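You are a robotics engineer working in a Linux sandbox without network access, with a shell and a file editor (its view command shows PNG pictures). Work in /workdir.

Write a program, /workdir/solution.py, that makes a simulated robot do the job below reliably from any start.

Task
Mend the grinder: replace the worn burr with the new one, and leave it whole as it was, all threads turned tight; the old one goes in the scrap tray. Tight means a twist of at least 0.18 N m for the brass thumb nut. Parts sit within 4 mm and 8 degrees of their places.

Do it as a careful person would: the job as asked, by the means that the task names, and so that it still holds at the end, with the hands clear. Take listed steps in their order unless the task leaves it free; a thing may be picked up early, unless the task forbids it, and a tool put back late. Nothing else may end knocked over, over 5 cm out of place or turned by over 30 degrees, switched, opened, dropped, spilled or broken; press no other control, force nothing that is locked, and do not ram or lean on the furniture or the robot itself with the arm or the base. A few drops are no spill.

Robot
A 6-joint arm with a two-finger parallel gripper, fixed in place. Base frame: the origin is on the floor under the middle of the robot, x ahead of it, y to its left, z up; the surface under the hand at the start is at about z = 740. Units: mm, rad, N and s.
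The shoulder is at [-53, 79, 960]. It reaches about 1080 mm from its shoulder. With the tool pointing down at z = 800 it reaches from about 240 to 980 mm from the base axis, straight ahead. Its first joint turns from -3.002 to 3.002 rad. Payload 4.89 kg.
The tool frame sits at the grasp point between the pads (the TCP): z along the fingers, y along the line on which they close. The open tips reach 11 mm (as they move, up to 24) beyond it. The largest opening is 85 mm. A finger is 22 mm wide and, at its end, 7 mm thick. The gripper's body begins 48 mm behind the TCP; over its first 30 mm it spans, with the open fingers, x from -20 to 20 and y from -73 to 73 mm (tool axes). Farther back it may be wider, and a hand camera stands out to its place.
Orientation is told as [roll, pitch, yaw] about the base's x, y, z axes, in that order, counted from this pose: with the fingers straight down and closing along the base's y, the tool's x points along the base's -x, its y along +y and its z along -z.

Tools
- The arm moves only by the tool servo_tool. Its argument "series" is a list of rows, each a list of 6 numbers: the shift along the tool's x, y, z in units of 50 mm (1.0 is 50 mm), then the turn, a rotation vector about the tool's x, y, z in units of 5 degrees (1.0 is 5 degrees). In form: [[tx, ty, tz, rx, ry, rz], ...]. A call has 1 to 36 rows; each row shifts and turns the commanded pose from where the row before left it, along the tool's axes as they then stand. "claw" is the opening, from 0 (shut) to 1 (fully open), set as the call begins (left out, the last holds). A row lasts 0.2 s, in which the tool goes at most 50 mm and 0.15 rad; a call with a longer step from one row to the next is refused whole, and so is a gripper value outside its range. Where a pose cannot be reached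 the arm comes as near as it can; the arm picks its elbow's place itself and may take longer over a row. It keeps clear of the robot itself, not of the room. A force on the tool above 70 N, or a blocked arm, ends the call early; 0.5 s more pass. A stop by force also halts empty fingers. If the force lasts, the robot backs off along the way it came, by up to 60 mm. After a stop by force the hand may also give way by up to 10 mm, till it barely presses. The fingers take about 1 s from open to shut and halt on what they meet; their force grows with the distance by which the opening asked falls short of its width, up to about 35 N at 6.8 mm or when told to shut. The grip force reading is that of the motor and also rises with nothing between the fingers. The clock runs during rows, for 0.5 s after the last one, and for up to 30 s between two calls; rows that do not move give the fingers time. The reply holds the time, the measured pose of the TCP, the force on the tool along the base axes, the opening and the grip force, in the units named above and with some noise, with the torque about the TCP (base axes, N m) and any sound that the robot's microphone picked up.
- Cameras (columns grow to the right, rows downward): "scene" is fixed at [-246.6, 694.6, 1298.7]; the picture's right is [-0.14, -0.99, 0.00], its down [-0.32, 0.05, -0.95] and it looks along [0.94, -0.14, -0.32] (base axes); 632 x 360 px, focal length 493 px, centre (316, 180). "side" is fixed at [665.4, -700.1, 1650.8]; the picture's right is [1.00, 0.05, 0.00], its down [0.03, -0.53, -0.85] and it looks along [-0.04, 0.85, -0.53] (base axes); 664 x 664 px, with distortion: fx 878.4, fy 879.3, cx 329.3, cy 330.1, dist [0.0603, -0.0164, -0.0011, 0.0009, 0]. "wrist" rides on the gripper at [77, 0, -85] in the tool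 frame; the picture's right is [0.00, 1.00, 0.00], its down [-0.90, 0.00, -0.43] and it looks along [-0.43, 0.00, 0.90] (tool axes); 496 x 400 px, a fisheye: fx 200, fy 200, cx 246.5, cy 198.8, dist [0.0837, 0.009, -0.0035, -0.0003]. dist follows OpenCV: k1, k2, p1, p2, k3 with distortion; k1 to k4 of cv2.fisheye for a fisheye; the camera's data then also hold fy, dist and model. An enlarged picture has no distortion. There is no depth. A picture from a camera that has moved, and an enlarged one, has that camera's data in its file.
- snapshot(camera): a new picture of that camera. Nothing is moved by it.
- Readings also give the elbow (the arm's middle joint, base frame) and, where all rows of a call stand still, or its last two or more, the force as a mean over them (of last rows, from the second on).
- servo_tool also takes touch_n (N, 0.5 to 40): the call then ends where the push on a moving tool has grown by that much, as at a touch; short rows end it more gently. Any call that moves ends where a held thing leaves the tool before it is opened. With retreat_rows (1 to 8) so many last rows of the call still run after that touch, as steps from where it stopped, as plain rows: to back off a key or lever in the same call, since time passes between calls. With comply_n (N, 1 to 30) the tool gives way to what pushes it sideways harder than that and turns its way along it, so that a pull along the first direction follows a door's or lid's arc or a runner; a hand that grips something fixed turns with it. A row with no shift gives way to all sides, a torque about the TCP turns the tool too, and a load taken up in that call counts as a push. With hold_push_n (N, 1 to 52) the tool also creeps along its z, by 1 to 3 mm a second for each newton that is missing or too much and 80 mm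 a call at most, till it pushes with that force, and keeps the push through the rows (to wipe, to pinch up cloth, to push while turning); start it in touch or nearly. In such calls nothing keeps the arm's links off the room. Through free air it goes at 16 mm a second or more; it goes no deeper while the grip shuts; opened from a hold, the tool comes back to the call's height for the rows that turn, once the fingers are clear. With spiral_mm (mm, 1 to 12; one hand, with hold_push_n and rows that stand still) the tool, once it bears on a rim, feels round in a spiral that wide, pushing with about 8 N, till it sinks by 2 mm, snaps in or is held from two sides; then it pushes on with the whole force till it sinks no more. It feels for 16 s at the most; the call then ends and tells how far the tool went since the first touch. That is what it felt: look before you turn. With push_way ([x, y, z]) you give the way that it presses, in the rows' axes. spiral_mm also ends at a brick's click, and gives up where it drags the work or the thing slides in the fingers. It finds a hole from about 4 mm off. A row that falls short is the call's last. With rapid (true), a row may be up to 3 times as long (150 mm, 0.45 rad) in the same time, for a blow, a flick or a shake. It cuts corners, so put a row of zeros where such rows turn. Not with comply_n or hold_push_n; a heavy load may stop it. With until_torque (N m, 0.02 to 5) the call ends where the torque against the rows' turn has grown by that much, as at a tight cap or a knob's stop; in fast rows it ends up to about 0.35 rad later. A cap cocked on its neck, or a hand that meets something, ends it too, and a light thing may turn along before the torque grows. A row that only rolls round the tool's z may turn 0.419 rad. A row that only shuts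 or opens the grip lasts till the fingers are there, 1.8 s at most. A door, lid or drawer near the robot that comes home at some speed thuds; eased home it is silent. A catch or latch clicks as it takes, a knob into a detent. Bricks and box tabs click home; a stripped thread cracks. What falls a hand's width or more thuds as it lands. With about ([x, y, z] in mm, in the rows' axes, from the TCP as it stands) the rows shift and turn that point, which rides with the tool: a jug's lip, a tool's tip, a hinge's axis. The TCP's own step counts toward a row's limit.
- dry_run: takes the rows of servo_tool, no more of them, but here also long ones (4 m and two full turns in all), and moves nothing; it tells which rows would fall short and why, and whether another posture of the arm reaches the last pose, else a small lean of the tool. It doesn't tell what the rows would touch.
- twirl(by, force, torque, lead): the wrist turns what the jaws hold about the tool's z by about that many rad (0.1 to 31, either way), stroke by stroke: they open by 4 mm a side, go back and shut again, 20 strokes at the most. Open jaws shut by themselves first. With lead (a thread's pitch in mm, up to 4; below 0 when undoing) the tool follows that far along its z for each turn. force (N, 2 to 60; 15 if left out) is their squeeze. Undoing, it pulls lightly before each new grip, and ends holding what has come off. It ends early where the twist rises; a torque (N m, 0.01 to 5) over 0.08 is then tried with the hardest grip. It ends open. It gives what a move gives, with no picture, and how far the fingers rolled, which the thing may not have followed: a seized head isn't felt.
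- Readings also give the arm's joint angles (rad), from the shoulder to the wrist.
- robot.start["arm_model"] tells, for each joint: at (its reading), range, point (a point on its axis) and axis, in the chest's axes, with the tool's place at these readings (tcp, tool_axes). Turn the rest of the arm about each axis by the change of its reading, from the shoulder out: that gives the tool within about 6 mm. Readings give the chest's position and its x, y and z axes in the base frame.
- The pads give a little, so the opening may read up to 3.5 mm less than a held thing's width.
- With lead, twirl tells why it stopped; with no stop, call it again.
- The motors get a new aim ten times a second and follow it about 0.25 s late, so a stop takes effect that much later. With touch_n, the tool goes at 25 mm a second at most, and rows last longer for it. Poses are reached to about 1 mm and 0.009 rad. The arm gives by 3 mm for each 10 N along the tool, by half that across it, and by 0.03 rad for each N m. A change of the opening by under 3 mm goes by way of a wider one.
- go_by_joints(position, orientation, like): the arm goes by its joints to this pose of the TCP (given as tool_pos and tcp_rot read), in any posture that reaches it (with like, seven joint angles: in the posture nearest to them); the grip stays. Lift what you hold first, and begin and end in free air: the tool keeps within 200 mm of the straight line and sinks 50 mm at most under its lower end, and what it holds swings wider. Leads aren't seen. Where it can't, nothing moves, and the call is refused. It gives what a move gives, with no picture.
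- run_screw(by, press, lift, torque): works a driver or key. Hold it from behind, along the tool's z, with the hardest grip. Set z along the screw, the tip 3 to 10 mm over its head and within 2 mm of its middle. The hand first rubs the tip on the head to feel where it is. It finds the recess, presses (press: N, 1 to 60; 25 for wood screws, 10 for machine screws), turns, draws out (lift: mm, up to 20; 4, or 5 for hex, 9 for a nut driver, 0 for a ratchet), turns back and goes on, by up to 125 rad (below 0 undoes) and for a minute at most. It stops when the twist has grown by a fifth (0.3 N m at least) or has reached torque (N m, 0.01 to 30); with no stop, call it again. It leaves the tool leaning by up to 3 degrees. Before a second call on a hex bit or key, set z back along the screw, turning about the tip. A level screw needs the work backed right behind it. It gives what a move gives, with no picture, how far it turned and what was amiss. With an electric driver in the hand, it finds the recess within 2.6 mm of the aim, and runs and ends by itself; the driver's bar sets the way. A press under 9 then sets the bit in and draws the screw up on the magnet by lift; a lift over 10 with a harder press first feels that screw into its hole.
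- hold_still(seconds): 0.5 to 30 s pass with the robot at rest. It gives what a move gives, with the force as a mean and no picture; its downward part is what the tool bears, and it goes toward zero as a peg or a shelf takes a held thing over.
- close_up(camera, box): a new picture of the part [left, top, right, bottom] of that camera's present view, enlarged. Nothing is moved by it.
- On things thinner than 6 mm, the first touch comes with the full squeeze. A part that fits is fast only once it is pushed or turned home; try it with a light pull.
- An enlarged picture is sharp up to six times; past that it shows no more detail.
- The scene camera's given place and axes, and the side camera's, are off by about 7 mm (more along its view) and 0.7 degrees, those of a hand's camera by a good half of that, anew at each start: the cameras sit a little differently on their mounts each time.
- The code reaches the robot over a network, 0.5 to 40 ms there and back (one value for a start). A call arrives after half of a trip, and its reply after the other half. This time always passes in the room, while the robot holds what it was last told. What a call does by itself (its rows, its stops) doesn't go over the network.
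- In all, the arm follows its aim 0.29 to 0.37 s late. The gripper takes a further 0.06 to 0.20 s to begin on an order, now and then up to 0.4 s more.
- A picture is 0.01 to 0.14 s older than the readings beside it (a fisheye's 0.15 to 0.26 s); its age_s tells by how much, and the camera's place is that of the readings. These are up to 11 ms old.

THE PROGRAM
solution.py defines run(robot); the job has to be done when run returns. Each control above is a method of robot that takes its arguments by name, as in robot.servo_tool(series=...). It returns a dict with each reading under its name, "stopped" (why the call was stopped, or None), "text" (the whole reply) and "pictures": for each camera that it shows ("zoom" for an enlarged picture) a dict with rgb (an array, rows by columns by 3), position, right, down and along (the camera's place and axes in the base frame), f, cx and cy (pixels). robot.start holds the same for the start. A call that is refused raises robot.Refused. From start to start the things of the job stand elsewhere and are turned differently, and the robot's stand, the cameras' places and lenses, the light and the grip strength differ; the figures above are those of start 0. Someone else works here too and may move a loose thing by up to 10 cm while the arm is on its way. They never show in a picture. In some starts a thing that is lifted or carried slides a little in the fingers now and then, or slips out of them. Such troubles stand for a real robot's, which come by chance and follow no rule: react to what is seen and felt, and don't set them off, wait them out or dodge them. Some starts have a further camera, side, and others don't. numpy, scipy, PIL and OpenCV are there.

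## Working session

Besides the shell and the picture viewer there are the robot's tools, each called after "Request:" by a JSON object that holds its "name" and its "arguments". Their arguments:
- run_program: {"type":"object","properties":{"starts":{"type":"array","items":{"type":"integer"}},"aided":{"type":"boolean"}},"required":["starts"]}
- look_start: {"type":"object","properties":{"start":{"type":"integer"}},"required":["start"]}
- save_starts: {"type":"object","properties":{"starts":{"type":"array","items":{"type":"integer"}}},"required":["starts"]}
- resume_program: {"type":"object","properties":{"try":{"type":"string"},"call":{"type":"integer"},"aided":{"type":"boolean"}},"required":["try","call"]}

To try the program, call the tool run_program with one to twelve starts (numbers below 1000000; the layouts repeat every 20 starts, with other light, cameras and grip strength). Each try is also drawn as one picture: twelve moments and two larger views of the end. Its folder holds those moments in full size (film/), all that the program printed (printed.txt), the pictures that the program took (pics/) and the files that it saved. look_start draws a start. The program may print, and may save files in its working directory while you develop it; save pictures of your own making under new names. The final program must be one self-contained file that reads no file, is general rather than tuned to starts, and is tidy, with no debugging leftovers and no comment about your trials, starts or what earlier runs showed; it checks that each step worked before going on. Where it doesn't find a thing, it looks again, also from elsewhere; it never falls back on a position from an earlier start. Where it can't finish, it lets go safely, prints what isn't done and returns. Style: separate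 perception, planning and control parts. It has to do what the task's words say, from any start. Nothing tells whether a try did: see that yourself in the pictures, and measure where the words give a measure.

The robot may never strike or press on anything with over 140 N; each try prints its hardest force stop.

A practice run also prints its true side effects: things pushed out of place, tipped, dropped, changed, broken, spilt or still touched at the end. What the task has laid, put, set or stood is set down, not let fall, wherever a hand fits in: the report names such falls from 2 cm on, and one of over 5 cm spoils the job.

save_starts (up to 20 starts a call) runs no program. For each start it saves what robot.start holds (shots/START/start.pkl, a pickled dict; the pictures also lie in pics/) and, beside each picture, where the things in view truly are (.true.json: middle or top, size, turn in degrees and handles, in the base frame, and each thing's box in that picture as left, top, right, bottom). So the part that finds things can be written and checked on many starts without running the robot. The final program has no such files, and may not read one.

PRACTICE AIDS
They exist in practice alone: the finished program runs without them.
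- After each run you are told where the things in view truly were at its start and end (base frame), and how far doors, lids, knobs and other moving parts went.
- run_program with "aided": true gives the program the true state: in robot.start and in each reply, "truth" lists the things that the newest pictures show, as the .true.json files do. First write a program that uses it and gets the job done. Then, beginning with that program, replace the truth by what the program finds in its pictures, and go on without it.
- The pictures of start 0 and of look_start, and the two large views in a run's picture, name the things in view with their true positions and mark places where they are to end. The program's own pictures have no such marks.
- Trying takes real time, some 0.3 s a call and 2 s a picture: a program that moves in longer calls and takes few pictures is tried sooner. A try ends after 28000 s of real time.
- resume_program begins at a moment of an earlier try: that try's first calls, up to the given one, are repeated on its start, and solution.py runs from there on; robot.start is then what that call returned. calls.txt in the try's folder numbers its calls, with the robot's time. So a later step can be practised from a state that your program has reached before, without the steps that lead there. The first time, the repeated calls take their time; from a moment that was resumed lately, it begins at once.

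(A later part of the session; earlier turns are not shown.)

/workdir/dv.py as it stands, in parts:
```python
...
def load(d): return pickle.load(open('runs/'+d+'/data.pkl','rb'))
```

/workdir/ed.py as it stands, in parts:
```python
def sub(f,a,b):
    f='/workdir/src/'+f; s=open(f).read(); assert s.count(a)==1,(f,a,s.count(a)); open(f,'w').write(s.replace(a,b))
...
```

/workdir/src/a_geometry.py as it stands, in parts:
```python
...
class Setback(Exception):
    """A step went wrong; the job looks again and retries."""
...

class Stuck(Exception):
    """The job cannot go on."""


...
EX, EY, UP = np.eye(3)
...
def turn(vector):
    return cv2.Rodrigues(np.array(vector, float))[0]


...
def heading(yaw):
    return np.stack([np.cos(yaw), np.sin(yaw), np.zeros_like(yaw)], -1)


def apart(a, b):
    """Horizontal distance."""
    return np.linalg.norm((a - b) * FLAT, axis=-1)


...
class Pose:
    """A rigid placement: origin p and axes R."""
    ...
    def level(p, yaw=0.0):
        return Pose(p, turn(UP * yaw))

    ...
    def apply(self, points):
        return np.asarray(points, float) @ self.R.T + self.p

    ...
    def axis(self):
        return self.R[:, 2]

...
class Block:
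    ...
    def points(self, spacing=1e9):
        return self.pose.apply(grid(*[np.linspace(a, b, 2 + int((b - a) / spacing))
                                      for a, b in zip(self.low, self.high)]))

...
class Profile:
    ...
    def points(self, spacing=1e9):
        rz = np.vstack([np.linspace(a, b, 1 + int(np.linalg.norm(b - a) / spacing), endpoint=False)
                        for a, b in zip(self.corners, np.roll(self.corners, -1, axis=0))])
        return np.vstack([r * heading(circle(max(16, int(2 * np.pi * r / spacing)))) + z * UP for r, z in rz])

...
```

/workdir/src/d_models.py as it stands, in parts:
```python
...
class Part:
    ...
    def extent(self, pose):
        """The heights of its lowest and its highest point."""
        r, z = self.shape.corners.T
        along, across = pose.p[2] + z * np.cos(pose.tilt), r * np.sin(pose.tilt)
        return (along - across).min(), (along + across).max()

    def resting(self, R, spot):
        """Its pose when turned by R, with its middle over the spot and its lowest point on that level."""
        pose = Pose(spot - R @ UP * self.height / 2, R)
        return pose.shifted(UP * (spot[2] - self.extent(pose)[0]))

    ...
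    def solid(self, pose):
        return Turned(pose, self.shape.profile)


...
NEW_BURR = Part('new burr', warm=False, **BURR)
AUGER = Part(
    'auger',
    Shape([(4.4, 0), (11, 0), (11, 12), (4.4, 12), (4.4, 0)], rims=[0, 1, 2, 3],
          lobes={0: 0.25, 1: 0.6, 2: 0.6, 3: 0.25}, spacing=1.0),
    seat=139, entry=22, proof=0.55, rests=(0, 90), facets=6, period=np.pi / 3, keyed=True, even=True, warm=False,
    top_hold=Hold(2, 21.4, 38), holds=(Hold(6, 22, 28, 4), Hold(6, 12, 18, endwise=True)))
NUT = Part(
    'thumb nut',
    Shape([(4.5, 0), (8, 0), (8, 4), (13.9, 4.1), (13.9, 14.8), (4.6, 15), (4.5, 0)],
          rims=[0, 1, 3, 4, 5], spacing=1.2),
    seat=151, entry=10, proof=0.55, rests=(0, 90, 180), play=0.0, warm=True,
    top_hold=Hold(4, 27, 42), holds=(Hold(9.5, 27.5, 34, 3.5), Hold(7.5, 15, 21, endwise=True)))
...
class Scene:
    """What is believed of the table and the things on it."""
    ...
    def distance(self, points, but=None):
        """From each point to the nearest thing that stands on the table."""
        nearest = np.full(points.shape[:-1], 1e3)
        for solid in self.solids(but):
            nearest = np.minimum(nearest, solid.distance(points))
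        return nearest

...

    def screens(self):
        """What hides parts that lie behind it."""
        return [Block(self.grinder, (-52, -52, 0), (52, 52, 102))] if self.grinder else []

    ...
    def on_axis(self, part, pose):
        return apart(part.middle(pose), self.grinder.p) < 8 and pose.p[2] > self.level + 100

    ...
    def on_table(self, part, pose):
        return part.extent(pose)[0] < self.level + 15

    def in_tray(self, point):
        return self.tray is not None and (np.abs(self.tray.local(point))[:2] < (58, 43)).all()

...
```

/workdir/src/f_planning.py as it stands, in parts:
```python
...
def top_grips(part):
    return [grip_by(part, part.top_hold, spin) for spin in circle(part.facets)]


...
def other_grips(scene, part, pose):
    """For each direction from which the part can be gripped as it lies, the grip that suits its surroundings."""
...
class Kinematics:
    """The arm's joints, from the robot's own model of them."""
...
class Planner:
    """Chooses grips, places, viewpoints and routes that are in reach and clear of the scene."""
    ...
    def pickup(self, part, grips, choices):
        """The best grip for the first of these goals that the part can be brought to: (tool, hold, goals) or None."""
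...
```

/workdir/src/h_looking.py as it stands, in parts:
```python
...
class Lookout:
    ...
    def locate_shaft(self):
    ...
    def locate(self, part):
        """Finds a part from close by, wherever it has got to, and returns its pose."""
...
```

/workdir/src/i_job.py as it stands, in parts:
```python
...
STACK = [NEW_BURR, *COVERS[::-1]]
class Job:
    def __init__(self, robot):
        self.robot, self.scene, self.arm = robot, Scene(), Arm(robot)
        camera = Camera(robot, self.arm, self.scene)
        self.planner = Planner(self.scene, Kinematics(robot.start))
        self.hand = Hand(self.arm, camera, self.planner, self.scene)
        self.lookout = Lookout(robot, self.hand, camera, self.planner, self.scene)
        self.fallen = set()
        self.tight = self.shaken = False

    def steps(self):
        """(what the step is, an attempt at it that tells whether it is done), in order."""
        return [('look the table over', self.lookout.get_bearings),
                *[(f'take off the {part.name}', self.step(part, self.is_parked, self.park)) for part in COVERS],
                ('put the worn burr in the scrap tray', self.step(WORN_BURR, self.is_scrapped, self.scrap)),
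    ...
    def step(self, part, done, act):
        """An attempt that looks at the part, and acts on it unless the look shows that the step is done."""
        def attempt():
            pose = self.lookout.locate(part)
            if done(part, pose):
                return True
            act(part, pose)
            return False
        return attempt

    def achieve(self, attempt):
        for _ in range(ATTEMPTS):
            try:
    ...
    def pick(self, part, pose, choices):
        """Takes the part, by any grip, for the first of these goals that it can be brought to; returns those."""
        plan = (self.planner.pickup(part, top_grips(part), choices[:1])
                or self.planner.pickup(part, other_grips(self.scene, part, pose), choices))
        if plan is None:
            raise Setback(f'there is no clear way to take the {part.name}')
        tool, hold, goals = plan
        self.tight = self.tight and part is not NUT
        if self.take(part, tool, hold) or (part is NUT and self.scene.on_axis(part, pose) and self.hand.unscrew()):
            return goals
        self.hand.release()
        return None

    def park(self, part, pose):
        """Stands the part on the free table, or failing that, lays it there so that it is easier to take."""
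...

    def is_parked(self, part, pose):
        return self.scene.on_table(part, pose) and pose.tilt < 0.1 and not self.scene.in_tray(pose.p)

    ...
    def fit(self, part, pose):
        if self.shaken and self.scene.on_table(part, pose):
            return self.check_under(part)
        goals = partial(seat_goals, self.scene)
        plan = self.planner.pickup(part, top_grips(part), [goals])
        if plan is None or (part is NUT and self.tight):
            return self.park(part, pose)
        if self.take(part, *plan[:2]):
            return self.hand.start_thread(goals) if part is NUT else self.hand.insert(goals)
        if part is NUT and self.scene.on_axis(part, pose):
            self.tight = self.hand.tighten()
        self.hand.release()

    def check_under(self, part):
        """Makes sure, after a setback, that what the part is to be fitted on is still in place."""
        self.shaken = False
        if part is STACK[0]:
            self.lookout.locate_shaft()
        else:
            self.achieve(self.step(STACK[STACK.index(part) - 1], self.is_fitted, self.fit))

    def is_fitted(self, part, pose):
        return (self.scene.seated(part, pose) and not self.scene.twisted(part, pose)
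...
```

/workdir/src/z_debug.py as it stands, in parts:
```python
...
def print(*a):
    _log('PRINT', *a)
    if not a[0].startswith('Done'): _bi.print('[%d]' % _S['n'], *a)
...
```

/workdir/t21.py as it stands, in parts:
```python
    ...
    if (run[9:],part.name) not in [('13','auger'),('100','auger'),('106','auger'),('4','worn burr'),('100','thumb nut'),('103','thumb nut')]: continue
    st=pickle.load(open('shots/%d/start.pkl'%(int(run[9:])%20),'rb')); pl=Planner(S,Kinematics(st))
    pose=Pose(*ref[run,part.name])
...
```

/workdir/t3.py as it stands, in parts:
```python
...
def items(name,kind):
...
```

```bash
cd /workdir && python3 - <<'E'
from ed import *
sub('a_geometry.py','''class Stuck(''','''class Blocked(Setback):
    """There is no room for the fingers to take a part."""


class Stuck(''')
sub('i_job.py','''            act(part, pose)
            return False
''','''            try:
                act(part, pose)
            except Blocked:
                self.make_room(part, pose)
            return False
''')
sub('i_job.py',"raise Setback(f'there is no clear way to take the {part.name}')","raise Blocked(f'there is no clear way to take the {part.name}')")
sub('i_job.py','''    def is_parked(self''','''    def make_room(self, part, pose):
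        """Parks the topmost of the parts that crowd this one."""
        crowd = self.scene.neighbours(part, pose)
        if not crowd:
            raise Setback(f'there is no clear way to take the {part.name}')
        self.shaken = True
        self.park(crowd[0], self.lookout.locate(crowd[0]))

    def is_parked(self''')
sub('d_models.py','''    def screens(self):''','''    def neighbours(self, part, pose):
        """The parts that lie beside this one, but not in the tray; the topmost first."""
        near = [other for other, at in self.poses.items()
                if other is not part and self.on_table(other, at) == self.on_table(part, pose)
                and apart(at.p, pose.p) < other.radius + part.radius + 60 and not self.in_tray(at.p)]
        return sorted(near, key=lambda other: -other.extent(self.poses[other])[1])

    def screens(self):''')
sub('i_job.py','''        if plan is None or (part is NUT and self.tight):
''','''        astray = self.shaken and not self.scene.on_axis(part, pose)
        if plan is None or astray or (part is NUT and self.tight):
''')
sub('i_job.py','''        self.shaken = False
        if part is STACK[0]:
            self.lookout.locate_shaft()
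        else:
            self.achieve(self.step(STACK[STACK.index(part) - 1], self.is_fitted, self.fit))
''','''        if part is STACK[0]:
            self.lookout.locate_shaft()
        else:
            self.achieve(self.step(STACK[STACK.index(part) - 1], self.is_fitted, self.fit))
        self.shaken = False
''')
E
cat > t24.py <<'E'
# Monte Carlo: small parts lying round the grinder
from pt import *
rng=np.random.default_rng(int(sys.argv[1])); t00=time.time()
while time.time()-t00<500:
    n=rng.integers(20); st=pickle.load(open('shots/%d/start.pkl'%n,'rb')); S=Scene()
    b=rng.uniform(-0.2,1.3); S.grinder=Pose.level(heading(b)*rng.uniform(660,800)+UP*740,b-np.pi/2+rng.uniform(-.3,.3)); pl=Planner(S,Kinematics(st))
    part=[NUT,AUGER,NEW_BURR][rng.integers(3)]; tilt=np.radians(rng.choice(part.rests))
    while True:
        q=rng.uniform((-105,-140,0),(105,105,0)); z=10 if abs(q[0])<57 and -116<q[1]<0 else 0
        pose=part.resting(turn(UP*rng.uniform(0,6.3))@turn(EY*tilt),S.grinder.apply(q+z*UP))
        if S.distance(part.solid(pose).points(3)).min()>-0.1: break
    S.poses={part:pose}; spots=[S.grinder.apply(p) for p in ((-160,-60,0),(160,-60,0),(0,-220,0))]
    ch=[partial(rest_goals,spots,a) for a in np.radians(part.rests)]; t0=time.time()
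    plan=pl.pickup(part,top_grips(part),ch[:1]) or pl.pickup(part,other_grips(S,part,pose),ch)
    print('NONE' if not plan else 'ok%d'%ch.index(plan[2]),part.name,int(np.degrees(tilt)),q[:2].round().astype(int).tolist(),(pose.axis@S.grinder.R)[:2].round(1).tolist(),'gap %.0f'%S.distance(part.solid(pose).points(3)+UP*10).min(),flush=True)
E
(timeout 570 python3 t24.py 0 > /tmp/a.txt 2>&1 &) ; timeout 570 python3 t24.py 1 > /tmp/b.txt 2>&1; sleep 15; cat /tmp/a.txt /tmp/b.txt | awk '{print $1}' | sort | uniq -c; cat /tmp/a.txt /tmp/b.txt | grep -v "^ok" | head -50
```

```text
      6 NONE
    118 ok0
     86 ok1
NONE thumb nut 90 [-12, 88] [0.6, -0.8] gap -5
NONE auger 0 [17, -92] [0.0, 0.0] gap -2
NONE auger 90 [32, -73] [-0.4, -0.9] gap -3
NONE new burr 114 [-44, -74] [-0.7, 0.6] gap -6
NONE thumb nut 180 [8, 77] [-0.0, -0.0] gap -2
NONE new burr 114 [27, 105] [-0.9, 0.3] gap -6
```

```bash
cd /workdir && ls && cat build.sh && wc -l src/*.py && cat src/a_geometry.py src/c_vision.py
```

```text
aided.py
base.py
build.sh
calls.sh
dv.py
ed.py
ev.sh
exp_orbit.py
lib0.py
mk.sh
mont.py
pics
pt.py
ref.pkl
runs
samp.py
shots
show.py
solution.py
src
src_v1
src_v2
src_v3
start0
t1.py
t10.py
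t11.py
t12.py
t13.py
t14.py
t15.py
t16.py
t17.py
t18.py
t19.py
t2.py
t20.py
t21.py
t22.py
t23.py
t24.py
t3.py
t4.py
t5.py
t6.py
t7.py
t8.py
t9.py
#!/bin/bash
# build.sh [extra files]: solution.py from the pieces; extra files (test harness) are appended
cd /workdir; cat src/[a-y]_*.py "$@" > solution.py; python3 -c "import solution" ; rm -f log.txt; wc -l solution.py
  219 src/a_geometry.py
  260 src/c_vision.py
  256 src/d_models.py
  228 src/e_detect.py
  295 src/f_planning.py
  259 src/g_control.py
  213 src/h_looking.py
  173 src/i_job.py
   64 src/z_debug.py
   29 src/z_drop.py
 1996 total
"""Replaces the worn burr of a coffee grinder.

The grinder is taken apart from the top, its parts are parked on the table, the worn burr goes in
the scrap tray, and all is put back over the new burr. Each step is a loop of looking, deciding
and acting, which ends only when a look shows the part where it belongs.
"""

from contextlib import suppress
from dataclasses import dataclass
from functools import lru_cache, partial
from itertools import product

import cv2
import numpy as np
from scipy import ndimage
from scipy.optimize import least_squares
from scipy.spatial.transform import Rotation


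class Setback(Exception):
    """A step went wrong; the job looks again and retries."""


class Dropped(Setback):
    """The held part left the fingers."""


class Blocked(Setback):
    """There is no room for the fingers to take a part."""


class Stuck(Exception):
    """The job cannot go on."""


# =============================================================================
# Geometry (mm, rad, N)
# =============================================================================

EX, EY, UP = np.eye(3)
FLAT = EX + EY


def unit(v):
    return v / np.maximum(np.linalg.norm(v, axis=-1, keepdims=True), 1e-9)


def turn(vector):
    return cv2.Rodrigues(np.array(vector, float))[0]


def turn_between(a, b):
    """The rotation vector, in base axes, that takes the orientation a to b."""
    return Rotation.from_matrix(b @ a.T).as_rotvec()


def swing(a, b):
    """The shortest rotation that takes the direction a to b."""
    return turn(unit(np.cross(a, b)) * angle(a, b))


def angle(a, b):
    return float(np.arccos(np.clip(unit(a) @ unit(b), -1, 1)))


def wrap(a, period=2 * np.pi):
    return (a + period / 2) % period - period / 2


def heading(yaw):
    return np.stack([np.cos(yaw), np.sin(yaw), np.zeros_like(yaw)], -1)


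def apart(a, b):
    """Horizontal distance."""
    return np.linalg.norm((a - b) * FLAT, axis=-1)


def at_height(p, z):
    return p * FLAT + z * UP


def bearing(v):
    return float(np.arctan2(v[1], v[0]))


def circle(count):
    return np.arange(count) * 2 * np.pi / count


def sphere(count):
    """Directions spread evenly all round."""
    z = 1 - (2 * np.arange(count) + 1) / count
    return heading(2.4 * np.arange(count)) * np.sqrt(1 - z * z)[:, None] + np.outer(z, UP)


def grid(*axes):
    return np.stack(np.meshgrid(*axes, indexing='ij'), -1).reshape(-1, len(axes)).astype(float)


def span(reach, step):
    count = int(np.ceil(reach / step))
    return step * np.arange(-count, count + 1)


class Pose:
    """A rigid placement: origin p and axes R."""

    def __init__(self, p=(0, 0, 0), R=np.eye(3)):
        self.p, self.R = np.array(p, float), np.array(R, float)

    @staticmethod
    def level(p, yaw=0.0):
        return Pose(p, turn(UP * yaw))

    def __matmul__(self, other):
        return Pose(self.apply(other.p), self.R @ other.R)

    def apply(self, points):
        return np.asarray(points, float) @ self.R.T + self.p

    def local(self, points):
        return (points - self.p) @ self.R

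    def inverse(self):
        return Pose(-self.R.T @ self.p, self.R.T)

    def shifted(self, by):
        return Pose(self.p + by, self.R)

    def turned(self, rotation, about):
        return Pose(about + rotation @ (self.p - about), rotation @ self.R)

    def toward(self, other, share):
        return Pose(self.p + share * (other.p - self.p), turn(share * turn_between(self.R, other.R)) @ self.R)

    @property
    def axis(self):
        return self.R[:, 2]

    @property
    def tilt(self):
        return angle(self.axis, UP)

    @property
    def yaw(self):
        return bearing(self.R[:, 0])


class Block:
    """A box between two corners in the frame of a pose."""

    def __init__(self, pose, low, high):
        self.pose = pose
        self.low, self.high = np.minimum(low, high).astype(float), np.maximum(low, high).astype(float)

    def distance(self, points):
        q = self.pose.local(points)
        out = np.maximum(self.low - q, q - self.high)
        return np.linalg.norm(np.maximum(out, 0), axis=-1) + np.minimum(out.max(-1), 0)

    def points(self, spacing=1e9):
        return self.pose.apply(grid(*[np.linspace(a, b, 2 + int((b - a) / spacing))
                                      for a, b in zip(self.low, self.high)]))

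    def crossed(self, points, eye):
        """Whether the box lies between each point and the eye."""
        q = self.pose.local(points)
        way = self.pose.local(eye) - q + 1e-9
        a, b = (self.low - q) / way, (self.high - q) / way
        return np.minimum(a, b).max(-1).clip(0) < np.maximum(a, b).min(-1).clip(None, 1)


class Profile:
    """A body turned round the z axis; its corners [(r, z), ...] run counter-clockwise."""

    CELL = 0.25

    def __init__(self, corners):
        self.corners = np.array(corners, float)
        self.low, self.high = np.array([0, self.corners[:, 1].min() - 30]), self.corners.max(0) + 30
        solid = np.zeros(self._cells(self.high) + 1, np.uint8)
        cv2.fillPoly(solid, [self._cells(self.corners)[:, ::-1].astype(np.int32)], 1)
        inside = ndimage.distance_transform_edt(solid)
        self._distance = self.CELL * (ndimage.distance_transform_edt(1 - solid) - np.maximum(inside - 1, 0))

    def _cells(self, rz):
        return np.rint((rz - self.low) / self.CELL).astype(int)

    def distance(self, points):
        rz = np.stack([np.hypot(points[..., 0], points[..., 1]), points[..., 2]], -1)
        near = np.clip(rz, self.low, self.high)
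        cells = self._cells(near)
        return self._distance[cells[..., 0], cells[..., 1]] + np.linalg.norm(rz - near, axis=-1)

    def points(self, spacing=1e9):
        rz = np.vstack([np.linspace(a, b, 1 + int(np.linalg.norm(b - a) / spacing), endpoint=False)
                        for a, b in zip(self.corners, np.roll(self.corners, -1, axis=0))])
        return np.vstack([r * heading(circle(max(16, int(2 * np.pi * r / spacing)))) + z * UP for r, z in rz])

    def crossed(self, points, eye):
        """Whether the body lies between each point on it and the eye."""
        depths = np.geomspace(0.6, 2.5 * np.abs(self.corners).max(), 70)
        return self.distance(points[:, None] + unit(eye - points)[:, None] * depths[:, None]).min(1) < 0


class Turned:
    """A turned body at a pose."""

    def __init__(self, pose, profile):
        self.pose, self.profile = pose, profile

    def distance(self, points):
        return self.profile.distance(self.pose.local(points))

    def points(self, spacing=1e9):
        return self.pose.apply(self.profile.points(spacing))


# =============================================================================
# Perception: pictures, and the fitting of shapes to their edges
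# =============================================================================

class View:
    """A picture with its camera; that of the wrist is placed by the tool's pose and its mount."""

    def __init__(self, picture, tool=None, mount=None, screens=()):
        self.rgb = np.asarray(picture['rgb'])
        self.size = np.array(self.rgb.shape[1::-1])
        axes = np.array([picture['right'], picture['down'], picture['along']], float).T
        self.camera = tool @ mount if mount else Pose(picture['position'], axes)
        self.tool, self.screens = tool, screens
        self.focal = np.array([picture['f'], picture.get('fy', picture['f'])], float)
        self.middle = np.array([picture['cx'], picture['cy']], float)
        self.fisheye = picture.get('model') == 'fisheye'
        self.lens = picture.get('dist')
        self._tensors = {}

    def project(self, points):
        q = self.camera.local(points)
        if self.fisheye:
            off = np.maximum(np.hypot(q[..., 0], q[..., 1]), 1e-9)
            a = np.arctan2(off, q[..., 2])
            xy = q[..., :2] * (a * np.polyval([*self.lens[::-1], 1], a * a) / off)[..., None]
        else:
            xy = q[..., :2] / np.maximum(q[..., 2:], 1e-3)
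            if self.lens is not None:
                r2 = np.minimum((xy ** 2).sum(-1, keepdims=True), 1)
                xy = xy * (1 + self.lens[0] * r2 + self.lens[1] * r2 ** 2)
        return xy * self.focal + self.middle

    def scale(self, point):
        """Pixels to a millimetre at that point."""
        return self.focal[0] / np.linalg.norm(point - self.camera.p)

    def shows(self, uv, margin=3):
        return ((uv >= margin) & (uv <= self.size - 1 - margin)).all(-1)

    def masked(self, points):
        """Which points lie behind one of the screens, such as the hand."""
        hidden = np.zeros(len(points), bool)
        for block in self.screens:
            hidden |= block.crossed(points, self.camera.p)
        return hidden

    def sample(self, image, uv):
        at = np.clip(np.rint(uv), 0, self.size - 1).astype(int)
        return image[at[..., 1], at[..., 0]]

    def normals(self, points, tangents):
        uv = self.project(points)
        return uv, unit(self.project(points + 0.2 * tangents) - uv)[..., ::-1] * [1, -1]

    def tensor(self, blur):
        """Per pixel: the squared colour slope, its two directional parts, and the noise floor."""
        blur = max(1.0, round(2 * blur) / 2)
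        if blur not in self._tensors:
            tone = cv2.GaussianBlur(np.log(self.rgb.astype(np.float32) + 20), (0, 0), blur)
            gy, gx = np.gradient(tone, axis=(0, 1))
            xx, yy, xy = (gx * gx).mean(2), (gy * gy).mean(2), (gx * gy).mean(2)
            floor = max(4 * np.percentile(xx + yy, 25), (0.004 / blur) ** 2)
            self._tensors[blur] = np.dstack([xx + yy, xx - yy, 2 * xy]), floor
        return self._tensors[blur]

    def agreement(self, uv, normals, blur):
        """From -1 to 1 for each point: does an edge with that normal pass there?"""
        tensor, floor = self.tensor(blur)
        t = self.sample(tensor, uv)
        nx, ny = normals[..., 0], normals[..., 1]
        along = t[..., 1] * (nx * nx - ny * ny) + t[..., 2] * 2 * nx * ny
        return along / (t[..., 0] + floor) * self.shows(uv)

    def sharp_edges(self, blur):
        """Per pixel: the two directional parts of the sharp edges near it, weighed against all round it."""
        tensor = cv2.GaussianBlur(self.tensor(blur / 3)[0], (0, 0), 0.7 * blur)
        floor = cv2.GaussianBlur(tensor[..., 0], (0, 0), 2.5 * blur) + (0.03 / blur) ** 2
        return tensor[..., 1:] / (tensor[..., 0] + floor)[..., None]

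    def nearest_edges(self, uv, normals, reach):
        """For each point, the offset along its normal to the likeliest edge, and a weight."""
        if not len(uv):
            return np.zeros((2, 0))
        tensor, floor = self.tensor(1.0)
        steps = span(reach + 1, 0.5)
        probe = (uv[:, None] + steps[:, None] * normals[:, None]).astype(np.float32)
        t = cv2.remap(tensor, probe[..., 0], probe[..., 1], cv2.INTER_CUBIC)
        nx, ny = normals[:, :1], normals[:, 1:]
        power = np.maximum(t[..., 1] * (nx * nx - ny * ny) + t[..., 2] * 2 * nx * ny, 0)
        slope = np.sqrt(power)
        left, mid, right = slope[:, :-2], slope[:, 1:-1], slope[:, 2:]
        clear = (power / (np.abs(t[..., 0]) + floor))[:, 1:-1]
        merit = ((mid > left) & (mid >= right) & (clear > 0.4)) * np.sqrt(mid) \
            * np.exp(-0.5 * (steps[1:-1] / reach) ** 2)
        best = np.arange(len(uv)), merit.argmax(1)
        bend = np.minimum(left[best] - 2 * mid[best] + right[best], -1e-9)
        offset = steps[1:-1][best[1]] + 0.25 * np.clip((left[best] - right[best]) / bend, -1, 1)
        return offset, np.minimum(clear[best], 1) * (merit[best] > 0) * self.shows(uv)


class Shape:
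    """The edges of a thing: those of a turned profile, and further straight ones.

    rims lists the profile's corners that always show as edges, soft those that show only in
    outline; lobes gives the height of six waves round some of the rims.
    """

    def __init__(self, corners=(), rims=(), soft=(), lobes=None, lines=(), spacing=3.0):
        self.corners = np.array(corners, float).reshape(-1, 2)
        self.profile = Profile(corners) if corners else None
        self.spacing = spacing
        self._soft = {i: self._rim(*self.corners[i], 0) for i in soft}
        curves = [self._rim(*self.corners[i], (lobes or {}).get(i, 0)) for i in rims]
        curves += [self._line(np.array(a, float), np.array(b, float))
                   for line in lines for a, b in zip(line, line[1:])]
        self.points, self.tangents = map(np.vstack, zip(*curves))

    def _rim(self, r, z, wave):
        a = circle(max(24, int(2 * np.pi * r / self.spacing)))
        ring = [heading(b) * (r + wave * np.cos(6 * b))[:, None] + z * UP for b in (a, a + 1e-3)]
        return ring[0], unit(ring[1] - ring[0])

    def _line(self, a, b):
        count = max(1, int(np.linalg.norm(b - a) / self.spacing))
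        return a + np.outer((np.arange(count) + 0.5) / count, b - a), np.tile(unit(b - a), (count, 1))

    def _outline(self, eye):
        """Where the turned surface bends away from the eye: on its flanks and at its soft corners."""
        reach = max(np.hypot(eye[0], eye[1]), 1e-6)
        for (r0, z0), (r1, z1) in zip(self.corners, self.corners[1:]):
            if z1 - z0 > 1:
                cosine = (r0 + (r0 - r1) * (z0 - eye[2]) / (z1 - z0)) / reach
                for side in (-1, 1) if abs(cosine) < 1 else ():
                    way = heading(bearing(eye) + side * np.arccos(cosine))
                    yield self._line(way * r0 + z0 * UP, way * r1 + z1 * UP)
        for corner, (points, tangents) in self._soft.items():
            sight = np.c_[np.cross(tangents, UP) @ eye, np.full(len(points), eye[2])] - self.corners[corner]
            before, after = np.diff(self.corners[corner - 1:corner + 2], axis=0)[:, ::-1] * [1, -1]
            grazed = (sight @ before) * (sight @ after) < 0
            yield points[grazed], tangents[grazed]

    def facing(self, eye):
        """Points and tangents of the edges that show from the eye, all in the shape's frame."""
        points, tangents = map(np.vstack, zip((self.points, self.tangents), *self._outline(eye)))
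        seen = ~self.profile.crossed(points, eye) if self.profile else slice(None)
        return points[seen], tangents[seen]

    def edges(self, pose, view):
        """The edges that face the view and are not behind its screens."""
        points, tangents = self.facing(pose.local(view.camera.p))
        seen = ~view.masked(pose.apply(points))
        return points[seen], tangents[seen]


def support(shape, pose, views):
    """The share of a shape's edges that the pictures bear out."""
    marks = []
    for view in views:
        points, tangents = shape.edges(pose, view)
        uv, normals = view.normals(pose.apply(points), tangents @ pose.R.T)
        offset, weight = view.nearest_edges(uv, normals, 2.5)
        slack = max(1.2, 0.35 * view.scale(pose.p))
        marks.append((weight * (np.abs(offset) < slack))[view.shows(uv)])
    marks = np.concatenate(marks)
    return marks.sum() / max(len(marks), 30)


def scan(shape, poses, views, shifts, step):
    """Tries each pose at each shift; returns (agreement, pose) for each, the best first."""
    results = []
    for pose in poses:
        total, count = np.zeros(len(shifts)), 0
        for view in views:
            points, tangents = shape.edges(pose, view)
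            every = max(1, len(points) // 90)
            points, tangents = pose.apply(points[::every]), tangents[::every] @ pose.R.T
            uv, normals = view.normals(points + shifts[:, None], tangents)
            total += view.agreement(uv, normals, 0.5 * step * view.scale(pose.p)).sum(1)
            count += len(points)
        results.append((total.max() / max(count, 30), pose.shifted(shifts[total.argmax()])))
    return sorted(results, key=lambda result: -result[0])


def sweep(shape, poses, views, middle, reach, step, room):
    """A scan in three dimensions, fast enough for very many poses; returns them shifted, the best first.

    The poses lie round the middle, and are shifted by up to reach along each axis. The pictures'
    edges are cast into a lattice once, sorted by their direction, so that trying a pose at all
    shifts takes only a few sums. A pose loses marks where room(points) is below zero.
    """
    def some(points):
        return points[np.linspace(0, len(points) - 1, 60).astype(int)]

    skin = shape.profile.points(step)
    size = np.linalg.norm(poses[0].apply(np.vstack([skin, shape.points])) - middle, axis=1).max()
    axes = [span(each + size + 2 * step, step) for each in reach]
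    shifts, strides = grid(*axes), [len(axes[1]) * len(axes[2]), len(axes[2]), 1]
    cells = np.flatnonzero((np.abs(shifts) <= reach).all(1))
    clash = (60 * np.clip(room(middle + shifts) + step, -3, 0)).astype(np.int16)
    casts = []
    for view in views:
        uv = view.project(middle + shifts)
        edges = view.sample(view.sharp_edges(0.5 * step * view.scale(middle)), uv) * view.shows(uv)[:, None]
        casts.append([(60 * edges @ way[:2]).astype(np.int16) for way in heading(circle(8))])
    results = []
    for pose in poses:
        lattices, places = [clash] * 60, [some(skin)]
        for view, cast in zip(views, casts):
            points, tangents = map(some, shape.facing(pose.local(view.camera.p)))
            normals = view.normals(pose.apply(points), tangents @ pose.R.T)[1]
            lattices += [cast[round(bearing(normal) * 8 / np.pi) % 8] for normal in normals]
            places.append(points)
        starts = cells[0] + np.rint((pose.apply(np.vstack(places)) - middle) / step).astype(int) @ strides
        total = np.zeros(cells[-1] + 1 - cells[0], np.int16)
        for lattice, start in zip(lattices, starts):
            total += lattice[start:start + len(total)]
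        marks = total[cells - cells[0]]
        results.append((marks.max(), pose.shifted(shifts[cells[marks.argmax()]])))
    return [pose for _, pose in sorted(results, key=lambda result: -result[0])]


def match_edges(shape, pose, views, reach):
    """Pairs model points with picture edges up to reach (mm) away; gives a misfit function."""
    pairs = []
    for view in views:
        points, tangents = shape.edges(pose, view)
        uv, normals = view.normals(pose.apply(points), tangents @ pose.R.T)
        scale = view.scale(pose.p)
        offset, weight = view.nearest_edges(uv, normals, max(1.5, reach * scale))
        pairs.append((view, points, uv + offset[:, None] * normals,
                      normals * (weight / max(1.0, 0.3 * reach * scale))[:, None]))
    return lambda trial: np.concatenate(
        [((view.project(trial.apply(points)) - goal) * normals).sum(1)
         for view, points, goal, normals in pairs])


def solve(misfit, start):
    """Robust least squares over unknowns that are each expected to lie within about 1."""
    def terms(x):
        m = misfit(x)
        return np.concatenate([np.sign(m) * np.sqrt(np.log1p(m * m)), x])
    return least_squares(terms, start, max_nfev=15).x


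def refine(shape, pose, views, freedom, reach=2.0):
    """Settles a pose on the edges; each row of freedom is a likely shift and turn, in base axes."""
    def moved(start, x):
        twist = x @ freedom
        return Pose(start.p + twist[:3], turn(twist[3:]) @ start.R)

    for share in (1, 0.6, 0.35, 0.2):
        misfit = match_edges(shape, pose, views, reach * share)
        pose = moved(pose, solve(lambda x: misfit(moved(pose, x)), np.zeros(len(freedom))))
    return pose


def freedom(shifts=(), turns=()):
    return np.array([[*s, 0, 0, 0] for s in shifts] + [[0, 0, 0, *t] for t in turns], float)
```

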